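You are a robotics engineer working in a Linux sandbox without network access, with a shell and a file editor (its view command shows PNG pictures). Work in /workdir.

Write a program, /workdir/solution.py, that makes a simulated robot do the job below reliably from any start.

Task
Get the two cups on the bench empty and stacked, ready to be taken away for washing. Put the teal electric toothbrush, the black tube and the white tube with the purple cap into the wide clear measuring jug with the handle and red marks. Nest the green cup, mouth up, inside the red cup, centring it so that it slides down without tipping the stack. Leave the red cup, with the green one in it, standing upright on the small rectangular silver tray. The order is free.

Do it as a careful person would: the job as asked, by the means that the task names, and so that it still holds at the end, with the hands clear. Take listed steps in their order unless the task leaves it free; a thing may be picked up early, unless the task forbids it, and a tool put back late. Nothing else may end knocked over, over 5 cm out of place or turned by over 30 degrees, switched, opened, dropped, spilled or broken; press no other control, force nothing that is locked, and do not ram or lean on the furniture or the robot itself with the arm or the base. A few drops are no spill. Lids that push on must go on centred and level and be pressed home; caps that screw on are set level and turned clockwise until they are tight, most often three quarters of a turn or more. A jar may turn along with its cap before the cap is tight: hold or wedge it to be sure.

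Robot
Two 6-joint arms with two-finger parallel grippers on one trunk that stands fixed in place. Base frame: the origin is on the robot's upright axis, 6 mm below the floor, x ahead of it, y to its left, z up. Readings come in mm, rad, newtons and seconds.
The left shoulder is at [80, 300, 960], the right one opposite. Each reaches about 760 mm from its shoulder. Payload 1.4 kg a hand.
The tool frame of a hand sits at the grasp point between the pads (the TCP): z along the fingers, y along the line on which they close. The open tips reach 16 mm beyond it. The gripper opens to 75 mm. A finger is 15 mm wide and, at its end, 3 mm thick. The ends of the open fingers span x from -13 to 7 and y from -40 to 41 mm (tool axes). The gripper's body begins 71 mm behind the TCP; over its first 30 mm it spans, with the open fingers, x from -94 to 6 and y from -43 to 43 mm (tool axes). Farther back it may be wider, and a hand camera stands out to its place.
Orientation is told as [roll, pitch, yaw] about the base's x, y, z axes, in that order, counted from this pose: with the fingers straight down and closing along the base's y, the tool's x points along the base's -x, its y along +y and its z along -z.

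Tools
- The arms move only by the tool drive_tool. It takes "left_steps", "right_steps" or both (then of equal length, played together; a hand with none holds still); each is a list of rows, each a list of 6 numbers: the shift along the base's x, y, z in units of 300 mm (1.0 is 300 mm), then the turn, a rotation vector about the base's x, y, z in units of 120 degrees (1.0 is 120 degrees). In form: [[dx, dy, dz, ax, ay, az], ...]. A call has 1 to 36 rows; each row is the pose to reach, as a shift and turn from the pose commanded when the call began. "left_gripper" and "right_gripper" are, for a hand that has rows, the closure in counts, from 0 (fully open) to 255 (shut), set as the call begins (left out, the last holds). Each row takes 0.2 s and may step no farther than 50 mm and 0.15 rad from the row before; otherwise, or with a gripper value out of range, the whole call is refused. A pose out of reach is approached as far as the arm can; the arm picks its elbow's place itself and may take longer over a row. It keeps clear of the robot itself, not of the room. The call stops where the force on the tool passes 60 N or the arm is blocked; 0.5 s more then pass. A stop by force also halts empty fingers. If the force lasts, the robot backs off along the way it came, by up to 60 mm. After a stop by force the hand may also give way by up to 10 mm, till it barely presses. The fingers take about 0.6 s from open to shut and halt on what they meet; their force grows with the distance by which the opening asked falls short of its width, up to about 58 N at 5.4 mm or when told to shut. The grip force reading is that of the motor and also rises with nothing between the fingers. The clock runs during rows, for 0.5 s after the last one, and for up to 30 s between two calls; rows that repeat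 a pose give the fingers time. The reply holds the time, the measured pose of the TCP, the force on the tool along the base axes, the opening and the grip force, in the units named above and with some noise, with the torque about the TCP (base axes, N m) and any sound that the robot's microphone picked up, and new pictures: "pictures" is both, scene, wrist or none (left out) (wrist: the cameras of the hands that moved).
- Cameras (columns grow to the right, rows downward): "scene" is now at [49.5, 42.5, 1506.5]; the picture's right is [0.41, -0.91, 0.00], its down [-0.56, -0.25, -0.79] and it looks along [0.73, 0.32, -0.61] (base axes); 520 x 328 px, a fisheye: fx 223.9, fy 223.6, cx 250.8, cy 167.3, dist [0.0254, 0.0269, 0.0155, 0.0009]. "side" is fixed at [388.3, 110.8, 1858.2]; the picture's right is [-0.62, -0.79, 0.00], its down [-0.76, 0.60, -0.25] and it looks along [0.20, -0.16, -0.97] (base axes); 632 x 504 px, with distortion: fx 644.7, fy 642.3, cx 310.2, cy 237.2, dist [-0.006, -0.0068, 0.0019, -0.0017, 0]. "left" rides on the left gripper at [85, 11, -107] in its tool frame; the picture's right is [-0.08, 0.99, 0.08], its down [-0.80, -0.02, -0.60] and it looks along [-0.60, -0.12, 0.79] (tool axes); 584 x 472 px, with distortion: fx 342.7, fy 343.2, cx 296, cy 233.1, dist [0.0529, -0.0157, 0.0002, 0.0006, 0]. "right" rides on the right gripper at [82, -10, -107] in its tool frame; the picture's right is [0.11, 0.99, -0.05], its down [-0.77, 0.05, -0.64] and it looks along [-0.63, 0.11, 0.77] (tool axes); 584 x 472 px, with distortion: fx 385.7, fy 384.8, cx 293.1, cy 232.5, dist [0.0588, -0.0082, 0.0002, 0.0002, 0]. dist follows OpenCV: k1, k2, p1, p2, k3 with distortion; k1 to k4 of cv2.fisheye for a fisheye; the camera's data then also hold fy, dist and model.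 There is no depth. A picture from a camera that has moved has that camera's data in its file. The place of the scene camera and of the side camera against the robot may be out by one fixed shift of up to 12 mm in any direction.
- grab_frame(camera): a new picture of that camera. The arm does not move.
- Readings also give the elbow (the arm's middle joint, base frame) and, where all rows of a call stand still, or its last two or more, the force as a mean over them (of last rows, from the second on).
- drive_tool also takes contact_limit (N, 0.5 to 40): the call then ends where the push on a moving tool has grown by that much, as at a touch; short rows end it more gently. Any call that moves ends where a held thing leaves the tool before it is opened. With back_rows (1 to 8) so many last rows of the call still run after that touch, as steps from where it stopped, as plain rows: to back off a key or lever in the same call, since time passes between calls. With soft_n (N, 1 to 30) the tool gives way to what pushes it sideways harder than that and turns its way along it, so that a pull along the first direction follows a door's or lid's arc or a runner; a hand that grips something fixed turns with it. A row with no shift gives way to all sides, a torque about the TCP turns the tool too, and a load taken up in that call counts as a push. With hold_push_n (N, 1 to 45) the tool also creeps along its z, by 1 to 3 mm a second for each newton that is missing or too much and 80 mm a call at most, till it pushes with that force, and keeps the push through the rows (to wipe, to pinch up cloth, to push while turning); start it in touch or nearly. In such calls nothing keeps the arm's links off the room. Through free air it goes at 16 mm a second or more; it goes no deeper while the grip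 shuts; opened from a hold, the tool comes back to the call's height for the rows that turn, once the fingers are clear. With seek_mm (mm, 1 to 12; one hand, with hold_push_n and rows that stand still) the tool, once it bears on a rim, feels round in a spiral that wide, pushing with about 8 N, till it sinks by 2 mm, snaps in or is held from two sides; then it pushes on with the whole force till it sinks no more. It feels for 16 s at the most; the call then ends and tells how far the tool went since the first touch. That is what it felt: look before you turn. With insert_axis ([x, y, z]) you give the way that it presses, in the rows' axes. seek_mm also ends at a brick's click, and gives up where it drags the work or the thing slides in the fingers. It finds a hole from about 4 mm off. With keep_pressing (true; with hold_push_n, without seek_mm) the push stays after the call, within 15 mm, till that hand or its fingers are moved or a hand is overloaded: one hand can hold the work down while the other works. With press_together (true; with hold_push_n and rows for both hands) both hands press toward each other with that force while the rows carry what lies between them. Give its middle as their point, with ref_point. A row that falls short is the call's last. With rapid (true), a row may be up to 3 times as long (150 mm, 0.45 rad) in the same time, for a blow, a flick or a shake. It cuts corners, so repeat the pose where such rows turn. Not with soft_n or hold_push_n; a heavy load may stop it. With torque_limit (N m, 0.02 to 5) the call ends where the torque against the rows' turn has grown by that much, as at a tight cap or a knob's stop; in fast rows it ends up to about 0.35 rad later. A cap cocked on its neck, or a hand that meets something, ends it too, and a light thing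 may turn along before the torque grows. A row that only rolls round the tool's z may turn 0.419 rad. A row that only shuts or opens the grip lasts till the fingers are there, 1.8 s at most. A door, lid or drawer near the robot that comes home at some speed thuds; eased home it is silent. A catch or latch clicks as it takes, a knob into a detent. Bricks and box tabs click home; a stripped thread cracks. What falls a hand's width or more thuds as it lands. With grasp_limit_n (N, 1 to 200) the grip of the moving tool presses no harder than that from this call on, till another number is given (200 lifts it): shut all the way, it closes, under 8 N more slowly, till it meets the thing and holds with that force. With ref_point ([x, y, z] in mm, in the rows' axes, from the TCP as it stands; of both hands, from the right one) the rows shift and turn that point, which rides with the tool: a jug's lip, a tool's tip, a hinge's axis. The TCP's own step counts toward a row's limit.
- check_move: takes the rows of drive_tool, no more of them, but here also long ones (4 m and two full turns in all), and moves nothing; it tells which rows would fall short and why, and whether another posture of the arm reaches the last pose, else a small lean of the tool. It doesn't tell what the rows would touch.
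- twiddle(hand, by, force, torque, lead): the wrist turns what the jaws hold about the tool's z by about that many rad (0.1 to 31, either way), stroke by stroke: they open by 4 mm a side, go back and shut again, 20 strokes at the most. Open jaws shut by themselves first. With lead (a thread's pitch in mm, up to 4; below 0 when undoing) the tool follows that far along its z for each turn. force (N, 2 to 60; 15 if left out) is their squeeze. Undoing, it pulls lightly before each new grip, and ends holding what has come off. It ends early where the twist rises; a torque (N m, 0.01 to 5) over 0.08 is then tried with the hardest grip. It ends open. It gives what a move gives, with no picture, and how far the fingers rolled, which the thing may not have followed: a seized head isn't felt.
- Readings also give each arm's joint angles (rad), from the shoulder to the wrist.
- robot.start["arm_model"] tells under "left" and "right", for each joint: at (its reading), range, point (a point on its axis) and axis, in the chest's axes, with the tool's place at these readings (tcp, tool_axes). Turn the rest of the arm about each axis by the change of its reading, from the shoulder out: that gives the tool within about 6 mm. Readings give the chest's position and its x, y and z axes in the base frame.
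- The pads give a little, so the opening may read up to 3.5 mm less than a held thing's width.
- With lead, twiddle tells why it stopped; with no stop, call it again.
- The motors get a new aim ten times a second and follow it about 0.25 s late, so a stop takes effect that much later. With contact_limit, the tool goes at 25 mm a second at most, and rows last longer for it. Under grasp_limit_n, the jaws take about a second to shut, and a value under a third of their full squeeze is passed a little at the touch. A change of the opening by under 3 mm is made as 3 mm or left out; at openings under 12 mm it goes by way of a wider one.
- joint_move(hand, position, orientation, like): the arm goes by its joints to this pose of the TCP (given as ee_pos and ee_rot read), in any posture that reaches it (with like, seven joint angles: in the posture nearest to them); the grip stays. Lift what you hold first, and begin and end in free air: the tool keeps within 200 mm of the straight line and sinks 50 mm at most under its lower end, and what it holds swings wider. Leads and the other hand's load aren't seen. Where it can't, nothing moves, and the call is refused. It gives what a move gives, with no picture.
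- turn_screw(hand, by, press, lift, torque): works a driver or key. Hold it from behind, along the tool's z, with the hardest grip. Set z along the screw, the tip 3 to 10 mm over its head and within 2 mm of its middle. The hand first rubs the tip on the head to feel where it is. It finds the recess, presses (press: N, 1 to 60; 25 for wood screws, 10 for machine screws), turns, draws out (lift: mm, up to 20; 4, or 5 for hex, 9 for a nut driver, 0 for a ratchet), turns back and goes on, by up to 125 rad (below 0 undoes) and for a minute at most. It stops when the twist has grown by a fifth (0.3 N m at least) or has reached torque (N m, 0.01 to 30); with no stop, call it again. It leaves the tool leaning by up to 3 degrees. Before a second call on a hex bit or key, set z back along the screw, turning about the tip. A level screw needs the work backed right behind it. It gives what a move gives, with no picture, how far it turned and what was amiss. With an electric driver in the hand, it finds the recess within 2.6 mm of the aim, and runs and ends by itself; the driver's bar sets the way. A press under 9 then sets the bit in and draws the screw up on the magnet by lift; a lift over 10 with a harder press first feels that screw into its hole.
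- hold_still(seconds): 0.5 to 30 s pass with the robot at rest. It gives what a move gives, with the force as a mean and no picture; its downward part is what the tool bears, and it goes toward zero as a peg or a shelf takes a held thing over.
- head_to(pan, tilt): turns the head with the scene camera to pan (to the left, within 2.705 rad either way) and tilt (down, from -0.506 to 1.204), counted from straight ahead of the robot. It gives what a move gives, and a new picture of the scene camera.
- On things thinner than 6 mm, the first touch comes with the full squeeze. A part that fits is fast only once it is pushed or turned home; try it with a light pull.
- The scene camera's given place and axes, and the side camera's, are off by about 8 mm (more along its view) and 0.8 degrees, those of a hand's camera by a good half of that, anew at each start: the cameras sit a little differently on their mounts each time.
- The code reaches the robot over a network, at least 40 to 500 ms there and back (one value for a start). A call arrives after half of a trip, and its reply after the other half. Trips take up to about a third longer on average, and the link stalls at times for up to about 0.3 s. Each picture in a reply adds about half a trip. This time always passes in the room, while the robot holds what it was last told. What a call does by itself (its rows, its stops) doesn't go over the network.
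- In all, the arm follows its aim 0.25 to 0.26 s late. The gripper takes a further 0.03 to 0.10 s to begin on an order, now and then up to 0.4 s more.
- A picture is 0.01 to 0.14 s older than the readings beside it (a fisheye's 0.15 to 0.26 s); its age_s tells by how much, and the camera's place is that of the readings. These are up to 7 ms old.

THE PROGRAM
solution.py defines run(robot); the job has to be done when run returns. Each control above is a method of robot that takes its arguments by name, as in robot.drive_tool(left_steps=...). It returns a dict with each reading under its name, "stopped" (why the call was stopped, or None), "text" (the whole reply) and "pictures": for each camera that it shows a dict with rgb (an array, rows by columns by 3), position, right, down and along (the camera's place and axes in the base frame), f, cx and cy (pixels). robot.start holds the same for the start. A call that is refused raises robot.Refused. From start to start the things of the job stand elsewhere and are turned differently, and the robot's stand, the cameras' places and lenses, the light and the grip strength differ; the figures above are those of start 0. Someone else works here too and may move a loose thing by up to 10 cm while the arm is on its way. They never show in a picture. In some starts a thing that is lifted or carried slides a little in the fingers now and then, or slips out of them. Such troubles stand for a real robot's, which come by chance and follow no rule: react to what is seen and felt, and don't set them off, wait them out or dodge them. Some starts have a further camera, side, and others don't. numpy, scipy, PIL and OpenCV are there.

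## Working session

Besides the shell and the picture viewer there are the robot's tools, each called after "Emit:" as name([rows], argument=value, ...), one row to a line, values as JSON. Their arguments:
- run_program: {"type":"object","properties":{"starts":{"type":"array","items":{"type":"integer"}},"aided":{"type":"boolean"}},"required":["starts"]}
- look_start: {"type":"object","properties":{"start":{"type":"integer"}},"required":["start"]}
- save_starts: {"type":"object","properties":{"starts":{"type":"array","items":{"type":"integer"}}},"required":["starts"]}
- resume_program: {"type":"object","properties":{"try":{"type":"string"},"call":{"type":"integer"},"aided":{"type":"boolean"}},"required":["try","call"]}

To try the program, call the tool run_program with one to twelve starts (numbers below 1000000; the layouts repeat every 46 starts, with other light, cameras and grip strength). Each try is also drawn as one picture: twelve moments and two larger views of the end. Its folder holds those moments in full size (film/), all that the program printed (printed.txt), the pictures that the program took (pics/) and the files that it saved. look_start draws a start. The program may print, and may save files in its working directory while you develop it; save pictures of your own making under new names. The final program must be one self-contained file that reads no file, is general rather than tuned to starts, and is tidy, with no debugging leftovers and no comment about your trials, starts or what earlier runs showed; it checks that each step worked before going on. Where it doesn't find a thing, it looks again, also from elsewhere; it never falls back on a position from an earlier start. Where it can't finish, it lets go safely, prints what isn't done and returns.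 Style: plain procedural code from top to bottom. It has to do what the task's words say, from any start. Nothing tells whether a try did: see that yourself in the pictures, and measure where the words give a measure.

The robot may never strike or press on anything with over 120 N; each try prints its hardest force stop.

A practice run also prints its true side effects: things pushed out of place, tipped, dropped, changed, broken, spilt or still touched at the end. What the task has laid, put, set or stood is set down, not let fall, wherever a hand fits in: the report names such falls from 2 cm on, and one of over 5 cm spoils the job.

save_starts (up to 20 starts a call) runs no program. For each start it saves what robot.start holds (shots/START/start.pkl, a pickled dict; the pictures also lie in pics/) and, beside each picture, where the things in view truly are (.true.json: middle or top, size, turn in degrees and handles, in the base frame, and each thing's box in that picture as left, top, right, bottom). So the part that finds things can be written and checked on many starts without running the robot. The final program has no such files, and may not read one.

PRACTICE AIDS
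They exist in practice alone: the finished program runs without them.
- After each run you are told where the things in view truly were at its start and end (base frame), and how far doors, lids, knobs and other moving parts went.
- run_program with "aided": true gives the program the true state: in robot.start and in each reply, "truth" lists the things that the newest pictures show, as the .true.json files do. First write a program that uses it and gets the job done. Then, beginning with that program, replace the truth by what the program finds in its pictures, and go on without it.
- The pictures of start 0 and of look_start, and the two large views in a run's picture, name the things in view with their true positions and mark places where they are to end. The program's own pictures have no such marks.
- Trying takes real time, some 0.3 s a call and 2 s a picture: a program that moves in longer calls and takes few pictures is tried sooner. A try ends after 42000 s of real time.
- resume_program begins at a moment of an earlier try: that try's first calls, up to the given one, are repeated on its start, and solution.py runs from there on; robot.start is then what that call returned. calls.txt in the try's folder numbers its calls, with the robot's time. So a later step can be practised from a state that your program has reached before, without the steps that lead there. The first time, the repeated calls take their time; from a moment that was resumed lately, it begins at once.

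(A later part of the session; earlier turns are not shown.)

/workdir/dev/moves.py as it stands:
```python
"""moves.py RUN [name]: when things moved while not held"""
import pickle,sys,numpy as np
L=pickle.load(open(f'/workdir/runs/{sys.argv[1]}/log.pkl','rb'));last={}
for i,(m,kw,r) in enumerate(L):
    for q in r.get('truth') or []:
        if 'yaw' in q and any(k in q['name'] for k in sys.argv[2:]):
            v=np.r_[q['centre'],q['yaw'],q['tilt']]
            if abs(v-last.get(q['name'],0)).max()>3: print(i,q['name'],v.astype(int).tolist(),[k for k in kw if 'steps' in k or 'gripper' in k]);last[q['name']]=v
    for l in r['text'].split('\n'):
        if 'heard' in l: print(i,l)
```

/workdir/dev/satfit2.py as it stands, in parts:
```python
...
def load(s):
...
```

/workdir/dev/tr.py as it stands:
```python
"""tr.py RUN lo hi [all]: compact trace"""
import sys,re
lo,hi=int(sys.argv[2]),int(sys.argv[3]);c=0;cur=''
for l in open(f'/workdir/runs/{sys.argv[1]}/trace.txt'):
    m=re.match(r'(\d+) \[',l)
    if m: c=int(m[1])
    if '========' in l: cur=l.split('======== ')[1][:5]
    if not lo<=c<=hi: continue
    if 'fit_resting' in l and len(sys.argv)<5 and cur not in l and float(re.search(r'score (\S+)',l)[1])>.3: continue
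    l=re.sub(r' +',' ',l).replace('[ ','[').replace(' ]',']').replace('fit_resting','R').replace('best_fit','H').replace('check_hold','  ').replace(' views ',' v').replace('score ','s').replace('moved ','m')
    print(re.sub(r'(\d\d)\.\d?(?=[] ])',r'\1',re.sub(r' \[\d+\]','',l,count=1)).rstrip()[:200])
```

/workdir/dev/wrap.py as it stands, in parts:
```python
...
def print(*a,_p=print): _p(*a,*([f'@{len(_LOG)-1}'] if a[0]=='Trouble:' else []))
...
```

Emit:
run_program(starts=[35,30,34,58,56,46,47,48,49,50], aided=true)

```text
start 35: the program ran to its end; ended at 969 s after 388 calls; force stops 0; side effects: none; picture: runs/033_start35/film.png
truly, at the start (base frame, mm): electric toothbrush middle [547.0, -86.0, 935.0], turned 105.0 degrees; measuring jug middle [583.0, -395.0, 899.0], turned -147.0 degrees; face wash tube middle [662.0, -123.0, 927.0], turned 85.0 degrees; hair gel tube middle [593.0, -219.0, 889.0], turned 5.0 degrees; rinse mug middle [547.0, -86.0, 869.0], turned 105.0 degrees; red cup middle [662.0, -123.0, 874.0], turned 85.0 degrees; jewellery tray middle [602.0, 132.0, 835.0], turned 84.0 degrees; gold bangle middle [631.0, 350.0, 832.0], turned 86.0 degrees; silver locket middle [636.0, 430.0, 833.0], turned 86.0 degrees; wide middle drawer middle [575.0, -153.0, 723.0], slid to 38.7 (shut 0.0, open 240.0); toothbrush head middle [554.0, -84.0, 1032.0], turned to 0.0 degrees (shut 0.0, open 360.0); lipstick cap middle [701.0, -269.0, 878.0], turned -63.0 degrees; lipstick middle [701.0, -269.0, 860.0], turned -63.0 degrees; polish drawer middle [646.0, 346.0, 705.0], slid to 0.0 (shut 0.0, open 240.0); brush drawer middle [603.0, 349.0, 555.0], slid to 43.8 (shut 0.0, open 240.0); eye pencil middle [569.0, 285.0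, 523.0], turned -96.0 degrees
truly, at the end (base frame, mm): electric toothbrush middle [590.0, -359.0, 934.0], turned 29.0 degrees; measuring jug middle [584.0, -395.0, 899.0], turned -148.0 degrees; face wash tube middle [577.0, -401.0, 926.0], turned 121.0 degrees; hair gel tube middle [617.0, -390.0, 893.0], turned -98.0 degrees; rinse mug middle [605.0, 106.0, 878.0], turned 126.0 degrees; red cup middle [605.0, 106.0, 878.0], turned 89.0 degrees; jewellery tray middle [605.0, 133.0, 835.0], turned 85.0 degrees; toothbrush head middle [593.0, -366.0, 1031.0], turned to -0.0 degrees (shut 0.0, open 360.0); toothbrush button middle [598.0, -375.0, 926.0], slid to -0.0 (shut 0.0, open 3.0); gold bangle middle [631.0, 350.0, 832.0], turned 86.0 degrees; lipstick cap middle [701.0, -269.0, 878.0], turned -63.0 degrees; silver locket middle [636.0, 430.0, 833.0], turned 86.0 degrees; lipstick middle [701.0, -269.0, 860.0], turned -63.0 degrees; wide middle drawer middle [575.0, -153.0, 723.0], slid to 38.7 (shut 0.0, open 240.0)
truly, parts that move: wide middle drawer slides from 0 (shut) to 240 (open) mm: 38.7 at the start, 38.7 to 38.7 on the way, 38.7 at the end; toothbrush head turns from 0 (shut) to 360 (open) degrees: 0 at the start, 0 to 0 on the way, -0 at the end; polish drawer slides from 0 (shut) to 240 (open) mm: 0 at the start, 0 to 0 on the way, 0 at the end; brush drawer slides from 0 (shut) to 240 (open) mm: 43.8 at the start, 43.8 to 43.8 on the way, 43.8 at the end; roller drawer slides from 0 (shut) to 240 (open) mm: 31.7 at the start, 31.7 to 31.7 on the way, 31.7 at the end; toothbrush button slides from 0 (shut) to 3 (open) mm: -0 at the start, -0 to -0 on the way, -0 at the end; hair dryer switch turns from 0 (shut) to 50 (open) degrees: -0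 at the start, -0 to -0 on the way, -0 at the end; wax heat dial turns from 0 (shut) to 140 (open) degrees: 0 at the start, 0 to 0 on the way, 0 at the end
Done.

start 30: the program ran to its end; ended at 1056 s after 369 calls; force stops 0; side effects: none; picture: runs/033_start30/film.png
truly, at the start (base frame, mm): electric toothbrush middle [537.0, -13.0, 925.0], turned 78.0 degrees; measuring jug middle [633.0, -220.0, 889.0], turned 103.0 degrees; face wash tube middle [665.0, -57.0, 916.0], turned 100.0 degrees; hair gel tube middle [489.0, -137.0, 879.0], turned 171.0 degrees; rinse mug middle [537.0, -13.0, 859.0], turned 78.0 degrees; red cup middle [665.0, -57.0, 864.0], turned 100.0 degrees; jewellery tray middle [714.0, 120.0, 824.0], turned 71.0 degrees; gold bangle middle [641.0, 314.0, 821.0], turned 85.0 degrees; silver locket middle [648.0, 394.0, 822.0], turned 85.0 degrees; wide middle drawer middle [609.0, -190.0, 713.0], slid to 0.0 (shut 0.0, open 240.0); polish drawer middle [656.0, 310.0, 695.0], slid to 0.0 (shut 0.0, open 240.0); toothbrush head middle [544.0, -14.0, 1021.0], turned to 0.0 degrees (shut 0.0, open 360.0); lipstick cap middle [749.0, -323.0, 868.0], turned -95.0 degrees; lipstick middle [749.0, -323.0, 850.0], turned -95.0 degrees; red nail tips middle [767.0, -400.0, 830.0], turned -95.0 degrees; brush drawer middle [656.0, 310.0, 545.0], slid to 0.0 (shut 0.0, open 240.0)
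truly, at the end (base frame, mm): electric toothbrush middle [636.0, -256.0, 924.0], turned 49.0 degrees; measuring jug middle [633.0, -220.0, 889.0], turned 103.0 degrees; face wash tube middle [617.0, -221.0, 915.0], turned 52.0 degrees; hair gel tube middle [659.0, -231.0, 883.0], turned 94.0 degrees; rinse mug middle [714.0, 109.0, 868.0], turned 126.0 degrees; red cup middle [714.0, 109.0, 868.0], turned 127.0 degrees; jewellery tray middle [717.0, 119.0, 824.0], turned 71.0 degrees; toothbrush head middle [642.0, -261.0, 1020.0], turned to 0.0 degrees (shut 0.0, open 360.0); gold bangle middle [641.0, 314.0, 821.0], turned 85.0 degrees; silver locket middle [648.0, 394.0, 822.0], turned 85.0 degrees; lipstick cap middle [749.0, -323.0, 868.0], turned -95.0 degrees
truly, parts that move: wide middle drawer slides from 0 (shut) to 240 (open) mm: 0 at the start, 0 to 0 on the way, 0 at the end; polish drawer slides from 0 (shut) to 240 (open) mm: 0 at the start, 0 to 0 on the way, 0 at the end; toothbrush head turns from 0 (shut) to 360 (open) degrees: 0 at the start, 0 to 0 on the way, 0 at the end; brush drawer slides from 0 (shut) to 240 (open) mm: 0 at the start, 0 to 0 on the way, 0 at the end; toothbrush button slides from 0 (shut) to 3 (open) mm: -0 at the start, -0 to -0 on the way, -0 at the end; hair dryer switch turns from 0 (shut) to 50 (open) degrees: -0 at the start, -0 to -0 on the way, -0 at the end; wax heat dial turns from 0 (shut) to 140 (open) degrees: 0 at the start, 0 to 0 on the way, 0 at the end; cleaner start button slides from 0 (shut) to 3 (open) mm: -0 at the start, -0 to -0 on the way, -0 at the end
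Done.

start 34: the program ran to its end; ended at 1084 s after 440 calls; force stops 0; side effects: none; picture: runs/033_start34/film.png
truly, at the start (base frame, mm): electric toothbrush middle [561.0, -96.0, 925.0], turned 88.0 degrees; measuring jug middle [637.0, -390.0, 889.0], turned 3.0 degrees; face wash tube middle [699.0, -81.0, 916.0], turned 75.0 degrees; hair gel tube middle [616.0, -240.0, 879.0], turned -141.0 degrees; rinse mug middle [561.0, -96.0, 859.0], turned 88.0 degrees; red cup middle [699.0, -81.0, 864.0], turned 75.0 degrees; jewellery tray middle [694.0, 171.0, 824.0], turned -69.0 degrees; gold bangle middle [596.0, 390.0, 821.0], turned 94.0 degrees; nail polish cap middle [547.0, 327.0, 714.0], turned -78.0 degrees; nail polish cap middle [551.0, 287.0, 714.0], turned -81.0 degrees; nail polish cap middle [547.0, 374.0, 714.0], turned -91.0 degrees; nail polish cap middle [543.0, 413.0, 714.0], turned -88.0 degrees; nail polish cap middle [497.0, 458.0, 714.0], turned -99.0 degrees; nail polish middle [551.0, 287.0, 680.0], turned -81.0 degrees; nail polish middle [547.0, 327.0, 680.0], turned -78.0 degrees; silver locket middle [591.0, 470.0, 822.0], turned 94.0 degrees
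truly, at the end (base frame, mm): electric toothbrush middle [622.0, -368.0, 924.0], turned 73.0 degrees; measuring jug middle [637.0, -390.0, 889.0], turned 3.0 degrees; face wash tube middle [600.0, -394.0, 915.0], turned 104.0 degrees; hair gel tube middle [638.0, -397.0, 883.0], turned -116.0 degrees; rinse mug middle [688.0, 178.0, 868.0], turned 115.0 degrees; red cup middle [688.0, 178.0, 868.0], turned 76.0 degrees; jewellery tray middle [693.0, 171.0, 824.0], turned -69.0 degrees; toothbrush head middle [630.0, -370.0, 1020.0], turned to 0.0 degrees (shut 0.0, open 360.0); gold bangle middle [596.0, 390.0, 821.0], turned 94.0 degrees; silver locket middle [591.0, 470.0, 822.0], turned 94.0 degrees
truly, parts that move: toothbrush head turns from 0 (shut) to 360 (open) degrees: 0 at the start, 0 to 0 on the way, 0 at the end; wide middle drawer slides from 0 (shut) to 240 (open) mm: 32.6 at the start, 32.6 to 32.6 on the way, 32.6 at the end; polish drawer slides from 0 (shut) to 240 (open) mm: 47.8 at the start, 47.8 to 47.8 on the way, 47.8 at the end; toothbrush button slides from 0 (shut) to 3 (open) mm: -0 at the start, -0 to -0 on the way, -0 at the end; hair dryer switch turns from 0 (shut) to 50 (open) degrees: -0 at the start, -0 to -0 on the way, -0 at the end; roller drawer slides from 0 (shut) to 240 (open) mm: 0 at the start, 0 to 0 on the way, 0 at the end; wax heat dial turns from 0 (shut) to 140 (open) degrees: 0 at the start, 0 to 0 on the way, 0 at the end; cleaner start button slides from 0 (shut) to 3 (open) mm: -0 at the start, -0 to -0 on the way, -0 at the end
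Done.

start 58: the program ran to its end; ended at 1008 s after 391 calls; force stops 0; side effects: none; picture: runs/033_start58/film.png
truly, at the start (base frame, mm): electric toothbrush middle [539.0, 30.0, 938.0], turned 101.0 degrees; measuring jug middle [566.0, -249.0, 902.0], turned -173.0 degrees; face wash tube middle [650.0, 14.0, 930.0], turned 73.0 degrees; hair gel tube middle [545.0, -89.0, 892.0], turned 92.0 degrees; rinse mug middle [539.0, 30.0, 872.0], turned 101.0 degrees; red cup middle [650.0, 14.0, 877.0], turned 73.0 degrees; jewellery tray middle [594.0, 156.0, 838.0], turned 6.0 degrees; gold bangle middle [623.0, 346.0, 835.0], turned 86.0 degrees; silver locket middle [628.0, 426.0, 836.0], turned 86.0 degrees; polish drawer middle [638.0, 342.0, 708.0], slid to 0.0 (shut 0.0, open 240.0); toothbrush head middle [547.0, 32.0, 1035.0], turned to 0.0 degrees (shut 0.0, open 360.0); wide middle drawer middle [568.0, -157.0, 726.0], slid to 37.8 (shut 0.0, open 240.0); brush drawer middle [638.0, 342.0, 558.0], slid to 0.0 (shut 0.0, open 240.0); water beaker middle [815.0, 297.0, 895.0], turned 86.0 degrees; lipstick cap middle [748.0, -288.0, 881.0], turned -94.0 degrees; lipstick middle [748.0, -288.0, 863.0], turned -94.0 degrees
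truly, at the end (base frame, mm): electric toothbrush middle [579.0, -224.0, 937.0], turned 44.0 degrees; measuring jug middle [566.0, -249.0, 902.0], turned -173.0 degrees; face wash tube middle [559.0, -253.0, 929.0], turned 107.0 degrees; hair gel tube middle [596.0, -254.0, 896.0], turned 72.0 degrees; rinse mug middle [597.0, 153.0, 881.0], turned 111.0 degrees; red cup middle [597.0, 153.0, 881.0], turned 112.0 degrees; jewellery tray middle [599.0, 158.0, 838.0], turned 6.0 degrees; toothbrush head middle [584.0, -229.0, 1034.0], turned to 0.0 degrees (shut 0.0, open 360.0); gold bangle middle [623.0, 346.0, 835.0], turned 86.0 degrees; silver locket middle [628.0, 426.0, 836.0], turned 86.0 degrees; lipstick cap middle [748.0, -288.0, 881.0], turned -94.0 degrees; wide middle drawer middle [568.0, -157.0, 726.0], slid to 37.8 (shut 0.0, open 240.0)
truly, parts that move: polish drawer slides from 0 (shut) to 240 (open) mm: 0 at the start, 0 to 0 on the way, 0 at the end; toothbrush head turns from 0 (shut) to 360 (open) degrees: 0 at the start, 0 to 0 on the way, 0 at the end; wide middle drawer slides from 0 (shut) to 240 (open) mm: 37.8 at the start, 37.8 to 37.8 on the way, 37.8 at the end; brush drawer slides from 0 (shut) to 240 (open) mm: 0 at the start, 0 to 0 on the way, 0 at the end; toothbrush button slides from 0 (shut) to 3 (open) mm: -0 at the start, -0 to -0 on the way, -0 at the end; roller drawer slides from 0 (shut) to 240 (open) mm: 26.8 at the start, 26.8 to 26.8 on the way, 26.8 at the end; hair dryer switch turns from 0 (shut) to 50 (open) degrees: -0 at the start, -0 to -0 on the way, -0 at the end; wax heat dial turns from 0 (shut) to 140 (open) degrees: 0 at the start, 0 to 0 on the way, 0 at the end
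Done.

start 56: the program ran to its end; ended at 843 s after 323 calls; force stops 0; side effects: none; picture: runs/033_start56/film.png
truly, at the start (base frame, mm): electric toothbrush middle [538.0, -21.0, 937.0], turned 86.0 degrees; measuring jug middle [641.0, -313.0, 901.0], turned -103.0 degrees; face wash tube middle [674.0, -41.0, 928.0], turned 106.0 degrees; hair gel tube middle [499.0, -186.0, 891.0], turned 129.0 degrees; rinse mug middle [538.0, -21.0, 871.0], turned 86.0 degrees; red cup middle [674.0, -41.0, 876.0], turned 106.0 degrees; jewellery tray middle [636.0, 154.0, 836.0], turned 19.0 degrees; gold bangle middle [632.0, 315.0, 833.0], turned 87.0 degrees; nail polish cap middle [587.0, 304.0, 725.0], turned -98.0 degrees; nail polish cap middle [582.0, 257.0, 725.0], turned -85.0 degrees; nail polish cap middle [588.0, 343.0, 725.0], turned -95.0 degrees; nail polish cap middle [581.0, 217.0, 725.0], turned -88.0 degrees; silver locket middle [636.0, 395.0, 834.0], turned 87.0 degrees; nail polish cap middle [592.0, 384.0, 725.0], turned -103.0 degrees; wide middle drawer middle [578.0, -188.0, 725.0], slid to 38.7 (shut 0.0, open 240.0); polish drawer middle [605.0, 314.0, 707.0], slid to 41.8 (shut 0.0, open 240.0)
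truly, at the end (base frame, mm): electric toothbrush middle [634.0, -278.0, 936.0], turned 70.0 degrees; measuring jug middle [641.0, -313.0, 901.0], turned -103.0 degrees; face wash tube middle [623.0, -312.0, 927.0], turned 125.0 degrees; hair gel tube middle [659.0, -299.0, 895.0], turned 83.0 degrees; rinse mug middle [640.0, 159.0, 880.0], turned 108.0 degrees; red cup middle [640.0, 159.0, 880.0], turned 146.0 degrees; jewellery tray middle [636.0, 154.0, 836.0], turned 19.0 degrees; toothbrush head middle [641.0, -280.0, 1032.0], turned to 0.0 degrees (shut 0.0, open 360.0); gold bangle middle [632.0, 315.0, 833.0], turned 87.0 degrees; silver locket middle [636.0, 395.0, 834.0], turned 87.0 degrees; lipstick cap middle [728.0, -377.0, 880.0], turned -82.0 degrees; wide middle drawer middle [578.0, -188.0, 725.0], slid to 38.7 (shut 0.0, open 240.0); lipstick middle [728.0, -377.0, 862.0], turned -82.0 degrees
truly, parts that move: wide middle drawer slides from 0 (shut) to 240 (open) mm: 38.7 at the start, 38.7 to 38.7 on the way, 38.7 at the end; polish drawer slides from 0 (shut) to 240 (open) mm: 41.8 at the start, 41.8 to 41.8 on the way, 41.8 at the end; toothbrush head turns from 0 (shut) to 360 (open) degrees: 0 at the start, 0 to 0 on the way, 0 at the end; toothbrush button slides from 0 (shut) to 3 (open) mm: -0 at the start, -0 to -0 on the way, -0 at the end; hair dryer switch turns from 0 (shut) to 50 (open) degrees: -0 at the start, -0 to -0 on the way, -0 at the end; wax heat dial turns from 0 (shut) to 140 (open) degrees: 0 at the start, 0 to 0 on the way, 0 at the end; roller heater switch turns from 0 (shut) to 50 (open) degrees: -0 at the start, -0 to -0 on the way, -0 at the end; cleaner start button slides from 0 (shut) to 3 (open) mm: -0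 at the start, -0 to -0 on the way, -0 at the end
Done.

start 46: the program ran to its end; ended at 827 s after 336 calls; force stops 0; side effects: none; picture: runs/033_start46/film.png
truly, at the start (base frame, mm): electric toothbrush middle [530.0, 22.0, 935.0], turned 86.0 degrees; measuring jug middle [641.0, -144.0, 899.0], turned -85.0 degrees; face wash tube middle [645.0, 42.0, 926.0], turned 109.0 degrees; hair gel tube middle [536.0, -134.0, 889.0], turned -33.0 degrees; rinse mug middle [530.0, 22.0, 869.0], turned 86.0 degrees; red cup middle [645.0, 42.0, 874.0], turned 109.0 degrees; jewellery tray middle [666.0, 211.0, 834.0], turned -29.0 degrees; gold bangle middle [567.0, 517.0, 831.0], turned 95.0 degrees; polish drawer middle [582.0, 515.0, 705.0], slid to 0.0 (shut 0.0, open 240.0); silver locket middle [560.0, 596.0, 832.0], turned 95.0 degrees; toothbrush head middle [538.0, 21.0, 1031.0], turned to 0.0 degrees (shut 0.0, open 360.0); roller drawer middle [663.0, -486.0, 705.0], slid to 0.0 (shut 0.0, open 240.0); water beaker middle [776.0, 353.0, 891.0], turned 95.0 degrees; wide middle drawer middle [622.0, 14.0, 723.0], slid to 0.0 (shut 0.0, open 240.0); lip pencil middle [531.0, 400.0, 522.0], turned -85.0 degrees; eye pencil middle [529.0, 421.0, 522.0], turned -86.0 degrees
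truly, at the end (base frame, mm): electric toothbrush middle [619.0, -112.0, 934.0], turned 85.0 degrees; measuring jug middle [641.0, -144.0, 899.0], turned -85.0 degrees; face wash tube middle [625.0, -152.0, 925.0], turned 138.0 degrees; hair gel tube middle [654.0, -121.0, 893.0], turned -67.0 degrees; rinse mug middle [667.0, 216.0, 878.0], turned 102.0 degrees; red cup middle [668.0, 215.0, 878.0], turned 140.0 degrees; jewellery tray middle [668.0, 211.0, 834.0], turned -29.0 degrees; toothbrush head middle [627.0, -113.0, 1030.0], turned to 0.0 degrees (shut 0.0, open 360.0); gold bangle middle [567.0, 517.0, 831.0], turned 95.0 degrees; silver locket middle [560.0, 596.0, 832.0], turned 95.0 degrees
truly, parts that move: polish drawer slides from 0 (shut) to 240 (open) mm: 0 at the start, 0 to 0 on the way, 0 at the end; toothbrush head turns from 0 (shut) to 360 (open) degrees: 0 at the start, 0 to 0 on the way, 0 at the end; roller drawer slides from 0 (shut) to 240 (open) mm: 0 at the start, 0 to 0 on the way, 0 at the end; wide middle drawer slides from 0 (shut) to 240 (open) mm: 0 at the start, 0 to 0 on the way, 0 at the end; toothbrush button slides from 0 (shut) to 3 (open) mm: -0 at the start, -0 to -0 on the way, -0 at the end; hair dryer switch turns from 0 (shut) to 50 (open) degrees: -0 at the start, -0 to -0 on the way, -0 at the end; curling wand switch turns from 0 (shut) to 50 (open) degrees: -0 at the start, -0 to -0 on the way, -0 at the end; brush drawer slides from 0 (shut) to 240 (open) mm: 35 at the start, 35 to 35 on the way, 35 at the end
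Done.

start 47: the program ran to its end; ended at 1043 s after 383 calls; force stops 0; side effects: none; picture: runs/033_start47/film.png
truly, at the start (base frame, mm): electric toothbrush middle [533.0, 84.0, 920.0], turned 77.0 degrees; measuring jug middle [537.0, -179.0, 884.0], turned -174.0 degrees; face wash tube middle [661.0, 96.0, 912.0], turned 68.0 degrees; hair gel tube middle [567.0, 5.0, 874.0], turned -127.0 degrees; rinse mug middle [533.0, 84.0, 854.0], turned 77.0 degrees; red cup middle [661.0, 96.0, 859.0], turned 68.0 degrees; jewellery tray middle [545.0, 248.0, 820.0], turned -46.0 degrees; gold bangle middle [626.0, 417.0, 817.0], turned 88.0 degrees; toothbrush head middle [540.0, 82.0, 1017.0], turned to 0.0 degrees (shut 0.0, open 360.0); silver locket middle [629.0, 496.0, 818.0], turned 88.0 degrees; polish drawer middle [641.0, 413.0, 690.0], slid to 0.0 (shut 0.0, open 240.0); wide middle drawer middle [618.0, -89.0, 708.0], slid to 0.0 (shut 0.0, open 240.0); lipstick cap middle [764.0, -215.0, 863.0], turned -92.0 degrees; lipstick middle [764.0, -215.0, 845.0], turned -92.0 degrees; red nail tips middle [785.0, -291.0, 825.0], turned -92.0 degrees; roller drawer middle [598.0, -591.0, 690.0], slid to 0.0 (shut 0.0, open 240.0)
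truly, at the end (base frame, mm): electric toothbrush middle [561.0, -200.0, 919.0], turned 89.0 degrees; measuring jug middle [537.0, -179.0, 884.0], turned -174.0 degrees; face wash tube middle [528.0, -172.0, 911.0], turned 56.0 degrees; hair gel tube middle [572.0, -167.0, 878.0], turned 124.0 degrees; rinse mug middle [548.0, 251.0, 863.0], turned 93.0 degrees; red cup middle [548.0, 252.0, 863.0], turned 90.0 degrees; jewellery tray middle [546.0, 248.0, 820.0], turned -46.0 degrees; toothbrush head middle [568.0, -200.0, 1016.0], turned to 0.0 degrees (shut 0.0, open 360.0); gold bangle middle [626.0, 417.0, 817.0], turned 88.0 degrees; silver locket middle [629.0, 496.0, 818.0], turned 88.0 degrees
truly, parts that move: toothbrush head turns from 0 (shut) to 360 (open) degrees: 0 at the start, 0 to 0 on the way, 0 at the end; polish drawer slides from 0 (shut) to 240 (open) mm: 0 at the start, 0 to 0 on the way, 0 at the end; wide middle drawer slides from 0 (shut) to 240 (open) mm: 0 at the start, 0 to 0 on the way, 0 at the end; roller drawer slides from 0 (shut) to 240 (open) mm: 0 at the start, 0 to 0 on the way, 0 at the end; toothbrush button slides from 0 (shut) to 3 (open) mm: -0 at the start, -0 to -0 on the way, -0 at the end; hair dryer switch turns from 0 (shut) to 50 (open) degrees: -0 at the start, -0 to -0 on the way, -0 at the end; wax heat dial turns from 0 (shut) to 140 (open) degrees: 0 at the start, 0 to 0 on the way, 0 at the end; brush drawer slides from 0 (shut) to 240 (open) mm: 0 at the start, 0 to 0 on the way, 0 at the end
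Done.

start 48: the program ran to its end; ended at 1151 s after 448 calls; force stops 0; side effects: none; picture: runs/033_start48/film.png
truly, at the start (base frame, mm): electric toothbrush middle [502.0, 14.0, 933.0], turned 98.0 degrees; measuring jug middle [581.0, -283.0, 897.0], turned -161.0 degrees; face wash tube middle [645.0, 17.0, 924.0], turned 77.0 degrees; hair gel tube middle [569.0, -102.0, 887.0], turned -32.0 degrees; rinse mug middle [502.0, 14.0, 867.0], turned 98.0 degrees; red cup middle [645.0, 17.0, 872.0], turned 77.0 degrees; jewellery tray middle [612.0, 220.0, 832.0], turned 159.0 degrees; gold bangle middle [544.0, 455.0, 829.0], turned 95.0 degrees; hair roller middle [528.0, -443.0, 697.0], turned -89.0 degrees; silver locket middle [537.0, 534.0, 830.0], turned 95.0 degrees; polish drawer middle [560.0, 453.0, 703.0], slid to 0.0 (shut 0.0, open 240.0); hair roller middle [535.0, -529.0, 697.0], turned -73.0 degrees; hair roller middle [587.0, -490.0, 697.0], turned -80.0 degrees; toothbrush head middle [509.0, 16.0, 1029.0], turned to 0.0 degrees (shut 0.0, open 360.0); hair roller middle [583.0, -539.0, 697.0], turned -85.0 degrees; water beaker middle [752.0, 314.0, 890.0], turned 95.0 degrees
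truly, at the end (base frame, mm): electric toothbrush middle [586.0, -255.0, 932.0], turned 65.0 degrees; measuring jug middle [582.0, -283.0, 897.0], turned -161.0 degrees; face wash tube middle [577.0, -298.0, 923.0], turned -32.0 degrees; hair gel tube middle [612.0, -276.0, 891.0], turned -96.0 degrees; rinse mug middle [623.0, 218.0, 876.0], turned 128.0 degrees; red cup middle [623.0, 218.0, 876.0], turned 92.0 degrees; jewellery tray middle [612.0, 220.0, 832.0], turned 159.0 degrees; toothbrush head middle [593.0, -258.0, 1028.0], turned to 0.0 degrees (shut 0.0, open 360.0); toothbrush button middle [602.0, -263.0, 923.0], slid to -0.0 (shut 0.0, open 3.0); gold bangle middle [544.0, 455.0, 829.0], turned 95.0 degrees; silver locket middle [537.0, 534.0, 830.0], turned 95.0 degrees; water beaker middle [752.0, 314.0, 890.0], turned 95.0 degrees
truly, parts that move: polish drawer slides from 0 (shut) to 240 (open) mm: 0 at the start, 0 to 0 on the way, 0 at the end; toothbrush head turns from 0 (shut) to 360 (open) degrees: 0 at the start, 0 to 0 on the way, 0 at the end; wide middle drawer slides from 0 (shut) to 240 (open) mm: 0 at the start, 0 to 0 on the way, 0 at the end; toothbrush button slides from 0 (shut) to 3 (open) mm: -0 at the start, -0 to -0 on the way, -0 at the end; hair dryer switch turns from 0 (shut) to 50 (open) degrees: -0 at the start, -0 to -0 on the way, -0 at the end; roller drawer slides from 0 (shut) to 240 (open) mm: 46.4 at the start, 46.4 to 46.4 on the way, 46.4 at the end; wax heat dial turns from 0 (shut) to 140 (open) degrees: 0 at the start, 0 to 0 on the way, 0 at the end
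Trouble: the black tube slipped out of the fingers @168
Trouble: not seen where expected: red cup @242
Done.

start 49: the program ran to its end; ended at 1010 s after 399 calls; force stops 0; side effects: none; picture: runs/033_start49/film.png
truly, at the start (base frame, mm): electric toothbrush middle [519.0, 109.0, 928.0], turned 107.0 degrees; measuring jug middle [621.0, -77.0, 892.0], turned -89.0 degrees; face wash tube middle [631.0, 113.0, 919.0], turned 103.0 degrees; hair gel tube middle [508.0, 10.0, 882.0], turned -40.0 degrees; rinse mug middle [519.0, 109.0, 862.0], turned 107.0 degrees; red cup middle [631.0, 113.0, 867.0], turned 103.0 degrees; jewellery tray middle [627.0, 266.0, 827.0], turned 84.0 degrees; gold bangle middle [537.0, 505.0, 824.0], turned 97.0 degrees; toothbrush head middle [526.0, 112.0, 1024.0], turned to 0.0 degrees (shut 0.0, open 360.0); polish drawer middle [553.0, 504.0, 698.0], slid to 0.0 (shut 0.0, open 240.0); silver locket middle [528.0, 584.0, 825.0], turned 97.0 degrees; water beaker middle [740.0, 452.0, 885.0], turned 97.0 degrees; roller drawer middle [672.0, -494.0, 698.0], slid to 0.0 (shut 0.0, open 240.0); lipstick cap middle [758.0, -151.0, 871.0], turned -34.0 degrees; lipstick middle [758.0, -151.0, 853.0], turned -34.0 degrees; wide middle drawer middle [611.0, 5.0, 716.0], slid to 0.0 (shut 0.0, open 240.0)
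truly, at the end (base frame, mm): electric toothbrush middle [596.0, -46.0, 927.0], turned 88.0 degrees; measuring jug middle [621.0, -77.0, 892.0], turned -89.0 degrees; face wash tube middle [606.0, -82.0, 918.0], turned 173.0 degrees; hair gel tube middle [632.0, -54.0, 886.0], turned -74.0 degrees; rinse mug middle [630.0, 264.0, 871.0], turned 136.0 degrees; red cup middle [630.0, 264.0, 871.0], turned 139.0 degrees; jewellery tray middle [630.0, 265.0, 827.0], turned 83.0 degrees; toothbrush head middle [604.0, -46.0, 1023.0], turned to -0.0 degrees (shut 0.0, open 360.0); gold bangle middle [537.0, 505.0, 824.0], turned 97.0 degrees; toothbrush button middle [614.0, -47.0, 918.0], slid to -0.0 (shut 0.0, open 3.0); silver locket middle [528.0, 584.0, 825.0], turned 97.0 degrees
truly, parts that move: toothbrush head turns from 0 (shut) to 360 (open) degrees: 0 at the start, 0 to 0 on the way, -0 at the end; polish drawer slides from 0 (shut) to 240 (open) mm: 0 at the start, 0 to 0 on the way, 0 at the end; roller drawer slides from 0 (shut) to 240 (open) mm: 0 at the start, 0 to 0 on the way, 0 at the end; wide middle drawer slides from 0 (shut) to 240 (open) mm: 0 at the start, 0 to 0 on the way, 0 at the end; toothbrush button slides from 0 (shut) to 3 (open) mm: -0 at the start, -0 to -0 on the way, -0 at the end; hair dryer switch turns from 0 (shut) to 50 (open) degrees: -0 at the start, -0 to -0 on the way, -0 at the end; cleaner start button slides from 0 (shut) to 3 (open) mm: -0 at the start, -0 to -0 on the way, -0 at the end; curling wand switch turns from 0 (shut) to 50 (open) degrees: -0 at the start, -0 to -0 on the way, -0 at the end
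Trouble: not seen where expected: red cup @211
Trouble: the red cup slipped out of the fingers @249
Done.

start 50: the program ran to its end; ended at 1131 s after 393 calls; force stops 0; side effects: none; picture: runs/033_start50/film.png
truly, at the start (base frame, mm): electric toothbrush middle [554.0, 83.0, 926.0], turned 67.0 degrees; measuring jug middle [664.0, -115.0, 890.0], turned 90.0 degrees; face wash tube middle [672.0, 58.0, 918.0], turned 96.0 degrees; hair gel tube middle [536.0, -65.0, 880.0], turned -38.0 degrees; rinse mug middle [554.0, 83.0, 861.0], turned 67.0 degrees; red cup middle [672.0, 58.0, 866.0], turned 96.0 degrees; jewellery tray middle [666.0, 209.0, 826.0], turned 20.0 degrees; gold bangle middle [656.0, 379.0, 823.0], turned 84.0 degrees; toothbrush button middle [571.0, 76.0, 918.0], slid to -0.0 (shut 0.0, open 3.0); toothbrush head middle [561.0, 80.0, 1023.0], turned to 0.0 degrees (shut 0.0, open 360.0); silver locket middle [665.0, 458.0, 824.0], turned 84.0 degrees; wide middle drawer middle [616.0, -125.0, 714.0], slid to 0.0 (shut 0.0, open 240.0); polish drawer middle [671.0, 375.0, 696.0], slid to 0.0 (shut 0.0, open 240.0); lipstick cap middle [753.0, -260.0, 869.0], turned -96.0 degrees; lipstick middle [753.0, -260.0, 851.0], turned -96.0 degrees; red nail tips middle [770.0, -338.0, 831.0], turned -96.0 degrees
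truly, at the end (base frame, mm): electric toothbrush middle [685.0, -130.0, 918.0], turned 43.0 degrees; measuring jug middle [664.0, -115.0, 890.0], turned 90.0 degrees; face wash tube middle [650.0, -153.0, 917.0], turned 149.0 degrees; hair gel tube middle [700.0, -119.0, 887.0], turned -77.0 degrees; rinse mug middle [671.0, 214.0, 870.0], turned 97.0 degrees; red cup middle [671.0, 214.0, 870.0], turned 135.0 degrees; jewellery tray middle [666.0, 209.0, 826.0], turned 20.0 degrees; gold bangle middle [656.0, 379.0, 823.0], turned 84.0 degrees; toothbrush button middle [690.0, -142.0, 902.0], slid to -0.0 (shut 0.0, open 3.0); toothbrush head middle [736.0, -153.0, 997.0], turned to -0.0 degrees (shut 0.0, open 360.0); silver locket middle [665.0, 458.0, 824.0], turned 84.0 degrees
truly, parts that move: toothbrush button slides from 0 (shut) to 3 (open) mm: -0 at the start, -0 to -0 on the way, -0 at the end; toothbrush head turns from 0 (shut) to 360 (open) degrees: 0 at the start, 0 to 0 on the way, -0 at the end; wide middle drawer slides from 0 (shut) to 240 (open) mm: 0 at the start, 0 to 0 on the way, 0 at the end; polish drawer slides from 0 (shut) to 240 (open) mm: 0 at the start, 0 to 0 on the way, 0 at the end; roller drawer slides from 0 (shut) to 240 (open) mm: 0 at the start, 0 to 0 on the way, 0 at the end; hair dryer switch turns from 0 (shut) to 50 (open) degrees: -0 at the start, -0 to -0 on the way, -0 at the end; wax heat dial turns from 0 (shut) to 140 (open) degrees: 0 at the start, 0 to 0 on the way, 0 at the end; cleaner start button slides from 0 (shut) to 3 (open) mm: -0 at the start, -0 to -0 on the way, -0 at the end
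Done.
```

```bash
cd /workdir && python3 dev/moves.py 033_start50 toothbrush face gel jug | grep -v "head\|button" | tail -32; for s in 48 49; do echo $s; python3 dev/moves.py 033_start$s "red cup" face | tail -40 | cut -c1-60 | paste - - ; done
```

```text
91 hair gel tube [681, -120, 906, -77, 1] ['right_steps']
92 hair gel tube [681, -120, 902, -77, 0] ['right_steps']
95 hair gel tube [680, -121, 892, -77, 1] ['right_steps']
96 hair gel tube [675, -120, 885, -81, 1] ['right_steps', 'right_gripper']
117 electric toothbrush [554, 82, 1020, 67, 1] ['right_steps']
118 electric toothbrush [554, 82, 1025, 67, 1] ['right_steps']
124 electric toothbrush [639, -115, 1087, 15, 1] ['right_steps']
130 electric toothbrush [640, -118, 1092, 8, 2] ['right_steps']
131 electric toothbrush [639, -118, 1082, 8, 1] ['right_steps']
136 electric toothbrush [640, -117, 1026, 8, 1] ['right_steps']
139 electric toothbrush [641, -117, 936, 8, 1] ['right_steps']
142 electric toothbrush [641, -117, 928, 8, 1] ['right_steps']
144 electric toothbrush [640, -113, 925, 9, 0] ['right_steps']
164 face wash tube [670, 59, 1021, 96, 1] ['left_steps']
165 face wash tube [670, 59, 1025, 97, 1] ['left_steps']
171 face wash tube [571, 5, 937, 91, 1] ['left_steps']
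178 face wash tube [567, 3, 936, 89, 1] ['left_steps']
179 face wash tube [567, 3, 932, 88, 1] ['left_steps']
187 face wash tube [570, 5, 917, 89, 0] ['left_steps']
190 face wash tube [571, 4, 913, 89, 1] ['left_steps']
214 face wash tube [571, 3, 935, 89, 2] ['right_steps']
221 face wash tube [565, -112, 940, 132, 1] ['right_steps']
222 face wash tube [601, -165, 1108, 151, 2] ['right_steps']
223 face wash tube [647, -151, 1082, 151, 2] ['right_steps']
230 face wash tube [646, -149, 1074, 152, 1] ['right_steps']
234 face wash tube [647, -149, 1018, 152, 1] ['right_steps']
237 electric toothbrush [684, -126, 919, 44, 30] ['right_steps']
237 face wash tube [650, -151, 929, 151, 1] ['right_steps']
237 hair gel tube [700, -119, 887, -77, 11] ['right_steps']
242 face wash tube [648, -150, 921, 152, 1] ['right_steps']
243 face wash tube [649, -152, 917, 151, 0] ['right_steps', 'right_gripper']
244 electric toothbrush [685, -130, 918, 43, 32] ['right_steps']
48
0 face wash tube [645, 17, 924, 77, 0] []	0 red cup [645, 17, 872, 77, 0] []
167 face wash tube [647, 18, 925, 67, 0] ['right_steps', 'ri	168 face wash tube [636, 24, 925, 63, 0] ['right_steps']
199 face wash tube [635, 26, 1030, 65, 1] ['right_steps']	205 face wash tube [628, -221, 1070, -13, 3] ['right_steps']
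206 face wash tube [569, -296, 1073, -35, 3] ['right_steps']	211 face wash tube [572, -292, 1081, -31, 3] ['right_steps']
212 face wash tube [571, -293, 1073, -31, 3] ['right_steps']	215 face wash tube [574, -294, 1079, -31, 3] ['right_steps']
218 face wash tube [574, -293, 1019, -31, 3] ['right_steps']	223 face wash tube [575, -294, 934, -31, 3] ['right_steps']
227 face wash tube [574, -294, 925, -31, 3] ['right_steps']	228 face wash tube [577, -298, 923, -32, 0] ['right_steps', 
237 red cup [668, -61, 872, 77, 0] ['left_steps']	274 red cup [665, -60, 873, 83, 1] ['right_steps', 'right_gr
275 red cup [669, -60, 898, 82, 3] ['right_steps']	280 red cup [549, -69, 902, 82, 3] ['right_steps']
286 red cup [546, -65, 904, 83, 1] ['right_steps']	287 red cup [546, -65, 897, 83, 1] ['right_steps']
288 red cup [544, -67, 893, 84, 1] ['right_steps']	291 red cup [546, -66, 889, 84, 1] ['right_steps']
296 red cup [545, -67, 878, 83, 1] ['right_steps']	300 red cup [547, -66, 873, 83, 1] ['right_steps']
324 red cup [545, -66, 874, 87, 2] ['left_steps', 'left_grip	325 red cup [548, -69, 900, 86, 2] ['left_steps']
332 red cup [616, 216, 910, 90, 6] ['left_steps']	339 red cup [615, 219, 908, 94, 0] ['left_steps']
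341 red cup [617, 219, 901, 94, 1] ['left_steps']	342 red cup [613, 220, 898, 94, 0] ['left_steps']
349 red cup [613, 220, 879, 94, 0] ['left_steps']	352 red cup [617, 220, 877, 94, 1] ['left_steps']
411 red cup [623, 218, 876, 92, 0] ['left_steps', 'left_grip	
49
0 face wash tube [631, 113, 919, 103, 0] []	0 red cup [631, 113, 867, 103, 0] []
169 face wash tube [632, 112, 1030, 102, 1] ['left_steps']	175 face wash tube [661, -47, 1077, 146, 1] ['left_steps']
176 face wash tube [606, -83, 1078, 170, 0] ['left_steps']	181 face wash tube [607, -79, 1086, 174, 0] ['left_steps']
182 face wash tube [607, -80, 1074, 174, 1] ['left_steps']	185 face wash tube [607, -80, 1017, 174, 1] ['left_steps']
189 face wash tube [606, -80, 931, 174, 0] ['left_steps']	193 face wash tube [606, -82, 925, 173, 0] ['left_steps']
194 face wash tube [606, -82, 918, 173, 0] ['left_steps', 'l	206 red cup [590, 44, 867, 105, 0] ['left_steps']
242 red cup [588, 42, 867, 101, 0] ['left_steps', 'left_grip	243 red cup [593, 41, 882, 100, 2] ['left_steps']
249 red cup [615, 135, 867, 109, 0] ['left_steps']	280 red cup [616, 135, 897, 108, 3] ['left_steps']
285 red cup [625, 264, 903, 146, 1] ['left_steps']	291 red cup [630, 266, 901, 145, 2] ['left_steps']
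293 red cup [629, 266, 897, 145, 1] ['left_steps']	297 red cup [628, 266, 891, 146, 0] ['left_steps']
300 red cup [628, 266, 877, 146, 0] ['left_steps']	303 red cup [629, 266, 872, 146, 1] ['left_steps']
360 red cup [631, 263, 871, 139, 0] ['left_steps', 'left_gri	361 red cup [626, 264, 871, 139, 0] ['left_steps']
363 red cup [630, 265, 871, 140, 0] ['left_steps']	
```

View /workdir/runs/033_start50/film.png

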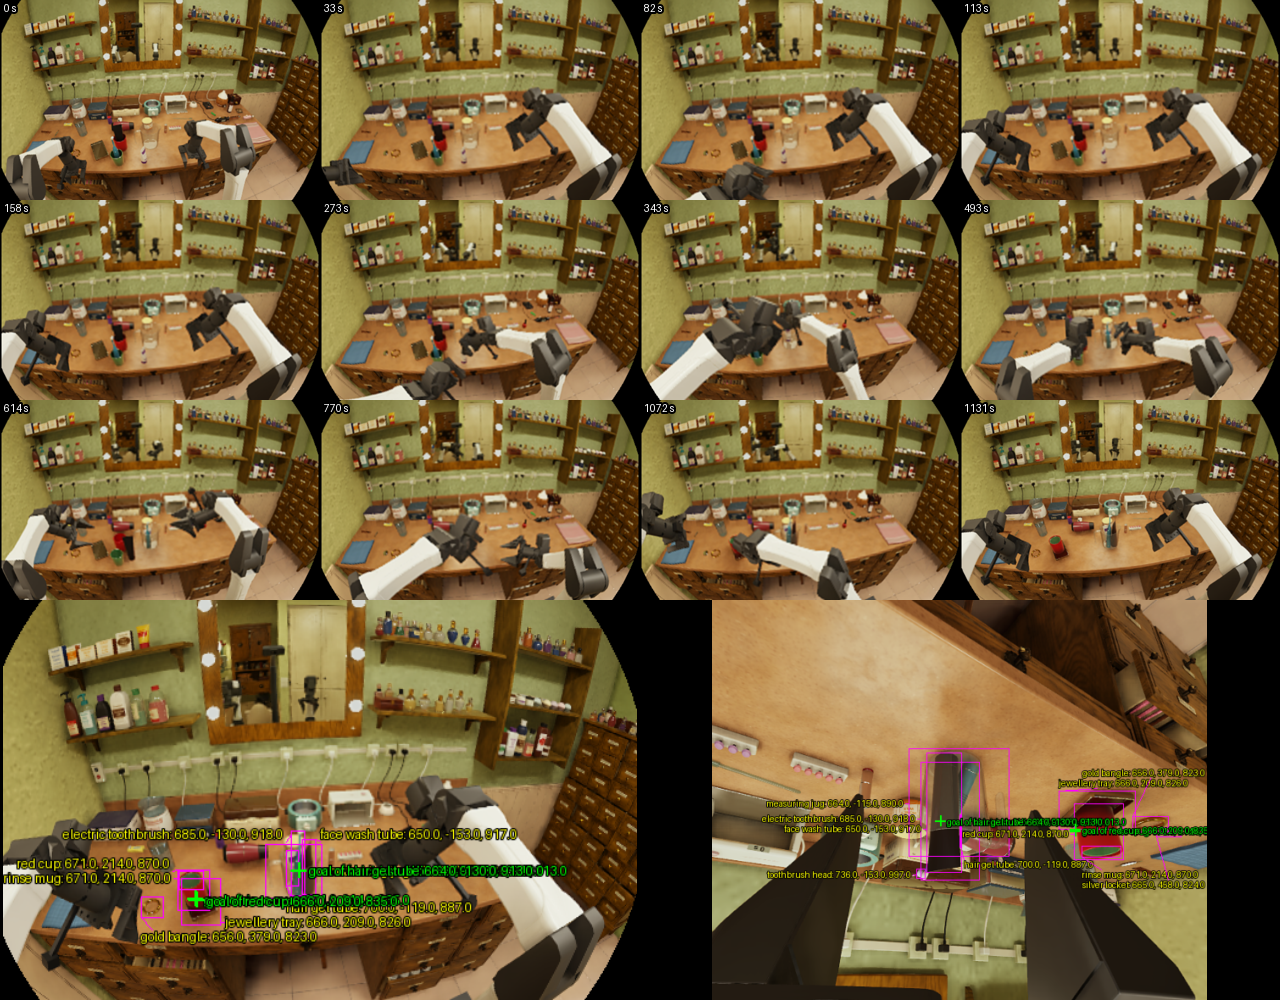

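```bash
cd /workdir && python3 dev/tr.py 033_start48 150 202 | cut -c1-190; cat > dev/edge.py <<'E'
"""edge.py: yaw change of tubes on closing, by grip"""
import pickle,glob,numpy as np,sys
from scipy.spatial.transform import Rotation
for p in sorted(sum((glob.glob(f'/workdir/runs/{a}*/log.pkl') for a in sys.argv[1:]),[])):
    L=pickle.load(open(p,'rb'));T={};H=[]
    for i,(m,kw,r) in enumerate(L):
        T={**T,**{t['name']:t for t in r.get('truth') or []}};H.append(T)
    o=[]
    for i,(m,kw,r) in enumerate(L):
        for h in('left','right'):
            if kw.get(h+'_gripper')==255 and kw['grasp_limit_n'] in(15,20) and r[h+'_finger_gap']>35:
                n={15:'hair gel tube',20:'face wash tube'}[kw['grasp_limit_n']]
                y=Rotation.from_euler('xyz',L[i-1][2].get(h+'_ee_rot',r[h+'_ee_rot'])).as_matrix()[:,1];a=np.degrees(np.arctan2(y[1],y[0]))
                o.append(f"{n[:4]} d{(H[i-1][n]['yaw']-a+90)%180-90:.0f} turn{H[i][n]['yaw']-H[i-1][n]['yaw']:.0f} g{r[h+'_finger_gap']:.0f}>{L[i+1][2][h+'_finger_gap']:.0f}")
    print(p.split('/')[3][:3],p.split('/')[3][9:],' | '.join(o))
E
python3 dev/edge.py 030 033
```

```text
150 set_fingers right 34 -> 34 F 0.1
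159 R black [646 17 921] tilt 0.0 err [2.6 0.9 0.4] ttilt 0 dyaw -0 s0.62 m2.7 v3
163 R black [645 18 921] tilt 0.0 err [2.1 1.9 0.4] ttilt 0 dyaw -3 s0.50 m1.2 v2
167 set_fingers right 0 -> 15 F 17.3
168 STOP stopped in row 13 (right hand): the held thing left the tool; the commanded pose is now the measured one ['left_ft_force: [-0.9, -0.6, -0.9]', 'left_grip_force: 0.0', 'right_ft_forc
Trouble: the black tube slipped out of the fingers @168
169 set_fingers right 9 -> 10 F 0.2
183 R black [636 25 921] tilt 0.0 err [2.2 1.4 -0.4] ttilt 0 dyaw -0 s0.62 m12 v6
183 plan_move ======== black tube right cost 5.1 width 12 [638 28 984] h63 p85 stop None
184 set_fingers right 34 -> 33 F 0.0
192 R black [634 25 922] tilt 0.0 err [0.1 1.6 0.5] ttilt 0 dyaw 2 s0.61 m2.3 v3
196 R black [634 26 922] tilt 0.0 err [0.3 2.7 0.9] ttilt 0 dyaw 3 s0.54 m1.2 v2
198 set_fingers right 0 -> 13 F 16.3
199 settle right miss [0.2 0.3 -2.1] [-0.4 0.9 -0.2] lead [0. -0.5 -0.3 -1.1 0. 0.] F [-8.4, -2.7, -3.6]
201 H black [632 30 1033] tilt 3.3 err [-0.6 4.6 6.2] ttilt 1 dyaw -4 s0.53 m10 v2
201    True gap 13 hold [2.4 -0.6 153] h5 p83
030 26 hair d-4 turn0 g44>44 | face d1 turn0 g55>55
030 27 hair d-0 turn0 g43>43 | face d-1 turn0 g57>57 | face d0 turn0 g56>56
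030 28 hair d2 turn0 g42>42 | face d-1 turn0 g57>57
030 29 hair d-1 turn1 g42>42 | face d-10 turn0 g56>56
030 30 hair d1 turn0 g46>46 | face d0 turn0 g56>56
030 31 hair d-0 turn0 g39>39 | face d3 turn0 g56>56
030 32 hair d-0 turn0 g46>46 | face d0 turn0 g56>56
030 33 hair d5 turn0 g43>43 | face d2 turn0 g57>57
030 34 hair d-5 turn0 g44>44 | face d-1 turn0 g57>57
030 35 hair d0 turn0 g41>41 | face d1 turn0 g56>56
033 30 hair d1 turn0 g46>46 | face d0 turn0 g56>56
033 34 hair d-5 turn0 g44>44 | face d-8 turn0 g56>56
033 35 hair d-1 turn0 g41>41 | face d1 turn0 g56>56
033 46 hair d-3 turn0 g44>44 | face d-1 turn0 g56>56
033 47 hair d12 turn0 g44>44 | face d1 turn0 g57>57
033 48 hair d-1 turn0 g44>44
033 49 hair d-1 turn0 g46>46
033 50 hair d-2 turn0 g44>44 | face d0 turn1 g56>56 | face d-0 turn0 g55>55
033 56 hair d-0 turn0 g44>44 | face d-0 turn0 g56>56
033 58 hair d3 turn0 g42>42 | face d-1 turn0 g56>56 | face d2 turn0 g55>55
```

```bash
cd /workdir && for d in runs/0{14,15,16,17,18,19,2,3}*; do f=$d/trace.txt; [ -f $f ] || continue; if grep -q "slipped\|DROP" $f; then echo "$(basename $d): $(grep -h 'slipped\|^DROP\|^Done\|^Not done\|CRASH' $f | sed 's/Trouble: the //; s/ slipped out of the fingers//' | cut -c1-110 | tr '\n' '|' | cut -c1-330)"; fi; done; ls -d runs/0{14,15,16,20,29,30,33}* | wc -l
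```

```text
016_start20: red cup @230|Done.|
016_start4: green cup @316|Not done: the green cup in the red cup|
019_start10: DROP white tube [([499.0, -187.0, 923.0], 1, 34)] -> [([499.0, -187.0, 891.0], 0, 2)] @105|white tube @105|DROP toothbrush [([537.0, -21.0, 994.0], 0, 64)] -> [([537.0, -21.0, 937.0], 0, 7)] @183|toothbrush @183|Not done: the black tube in the jug, the red cup in the tray, the green cup in the red cup|
019_start11: DROP white tube [([570.0, -162.0, 1049.0], 12, 170)] -> [([622.0, -74.0, 828.0], 94, -12)] @71|white tube @71|DROP toothbrush [([558.0, 37.0, 1033.0], 1, 116)] -> [([559.0, 36.0, 926.0], 0, 9)] @113|toothbrush @113|Not done: the white tube in the jug, the toothbrush in the jug, the black tube in the jug, the red cup in the |
019_start12: DROP white tube [([546.0, -117.0, 972.0], 4, 79)] -> [([555.0, -65.0, 843.0], 95, -15)] @73|white tube @73|DROP toothbrush [([540.0, 30.0, 1008.0], 0, 76)] -> [([539.0, 31.0, 938.0], 0, 6)] @131|toothbrush @131|Not done: the white tube in the jug, the black tube in the jug, the red cup in the tray, the green cup in the |
019_start13: DROP white tube [([516.0, -139.0, 925.0], 1, 38)] -> [([517.0, -141.0, 890.0], 0, 3)] @72|white tube @72|DROP toothbrush [([569.0, -45.0, 1020.0], 1, 92)] -> [([569.0, -44.0, 936.0], 0, 8)] @158|toothbrush @158|DROP black tube [([676.0, -180.0, 1073.0], 2, 153)] -> [([651.0, -59.0, 842.0], 94, -15)] @257|black tube @257|Not done
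019_start14: DROP white tube [([533.0, -218.0, 1007.0], 6, 132)] -> [([585.0, -332.0, 825.0], 95, -14)] @75|white tube @75|DROP toothbrush [([589.0, -83.0, 1081.0], 2, 167)] -> [([-458.0, -584.0, 6.0], 91, -824)] @118|toothbrush @118|DROP black tube [([666.0, -27.0, 948.0], 1, 43)] -> [([666.0, -26.0, 912.0], 0, 7)] @180|black tube @180|Not 
019_start9: DROP white tube [([552.0, -176.0, 958.0], 2, 77)] -> [([672.0, -213.0, 832.0], 95, -14)] @72|white tube @72|DROP toothbrush [([526.0, 37.0, 997.0], 1, 76)] -> [([555.0, 39.0, 925.0], 23, 6)] @110|toothbrush @110|DROP black tube [([618.0, -29.0, 1103.0], 3, 189)] -> [([224.0, -294.0, 14.0], 94, -836)] @255|black tube @255|Not don
029_start10: black tube @176|Not done: the red cup in the tray, the green cup in the red cup|
030_start29: green cup @257|Done.|
030_start30: green cup @438|Done.|
030_start33: green cup @260|Done.|
033_start48: black tube @168|Done.|
033_start49: red cup @249|Done.|
52
```

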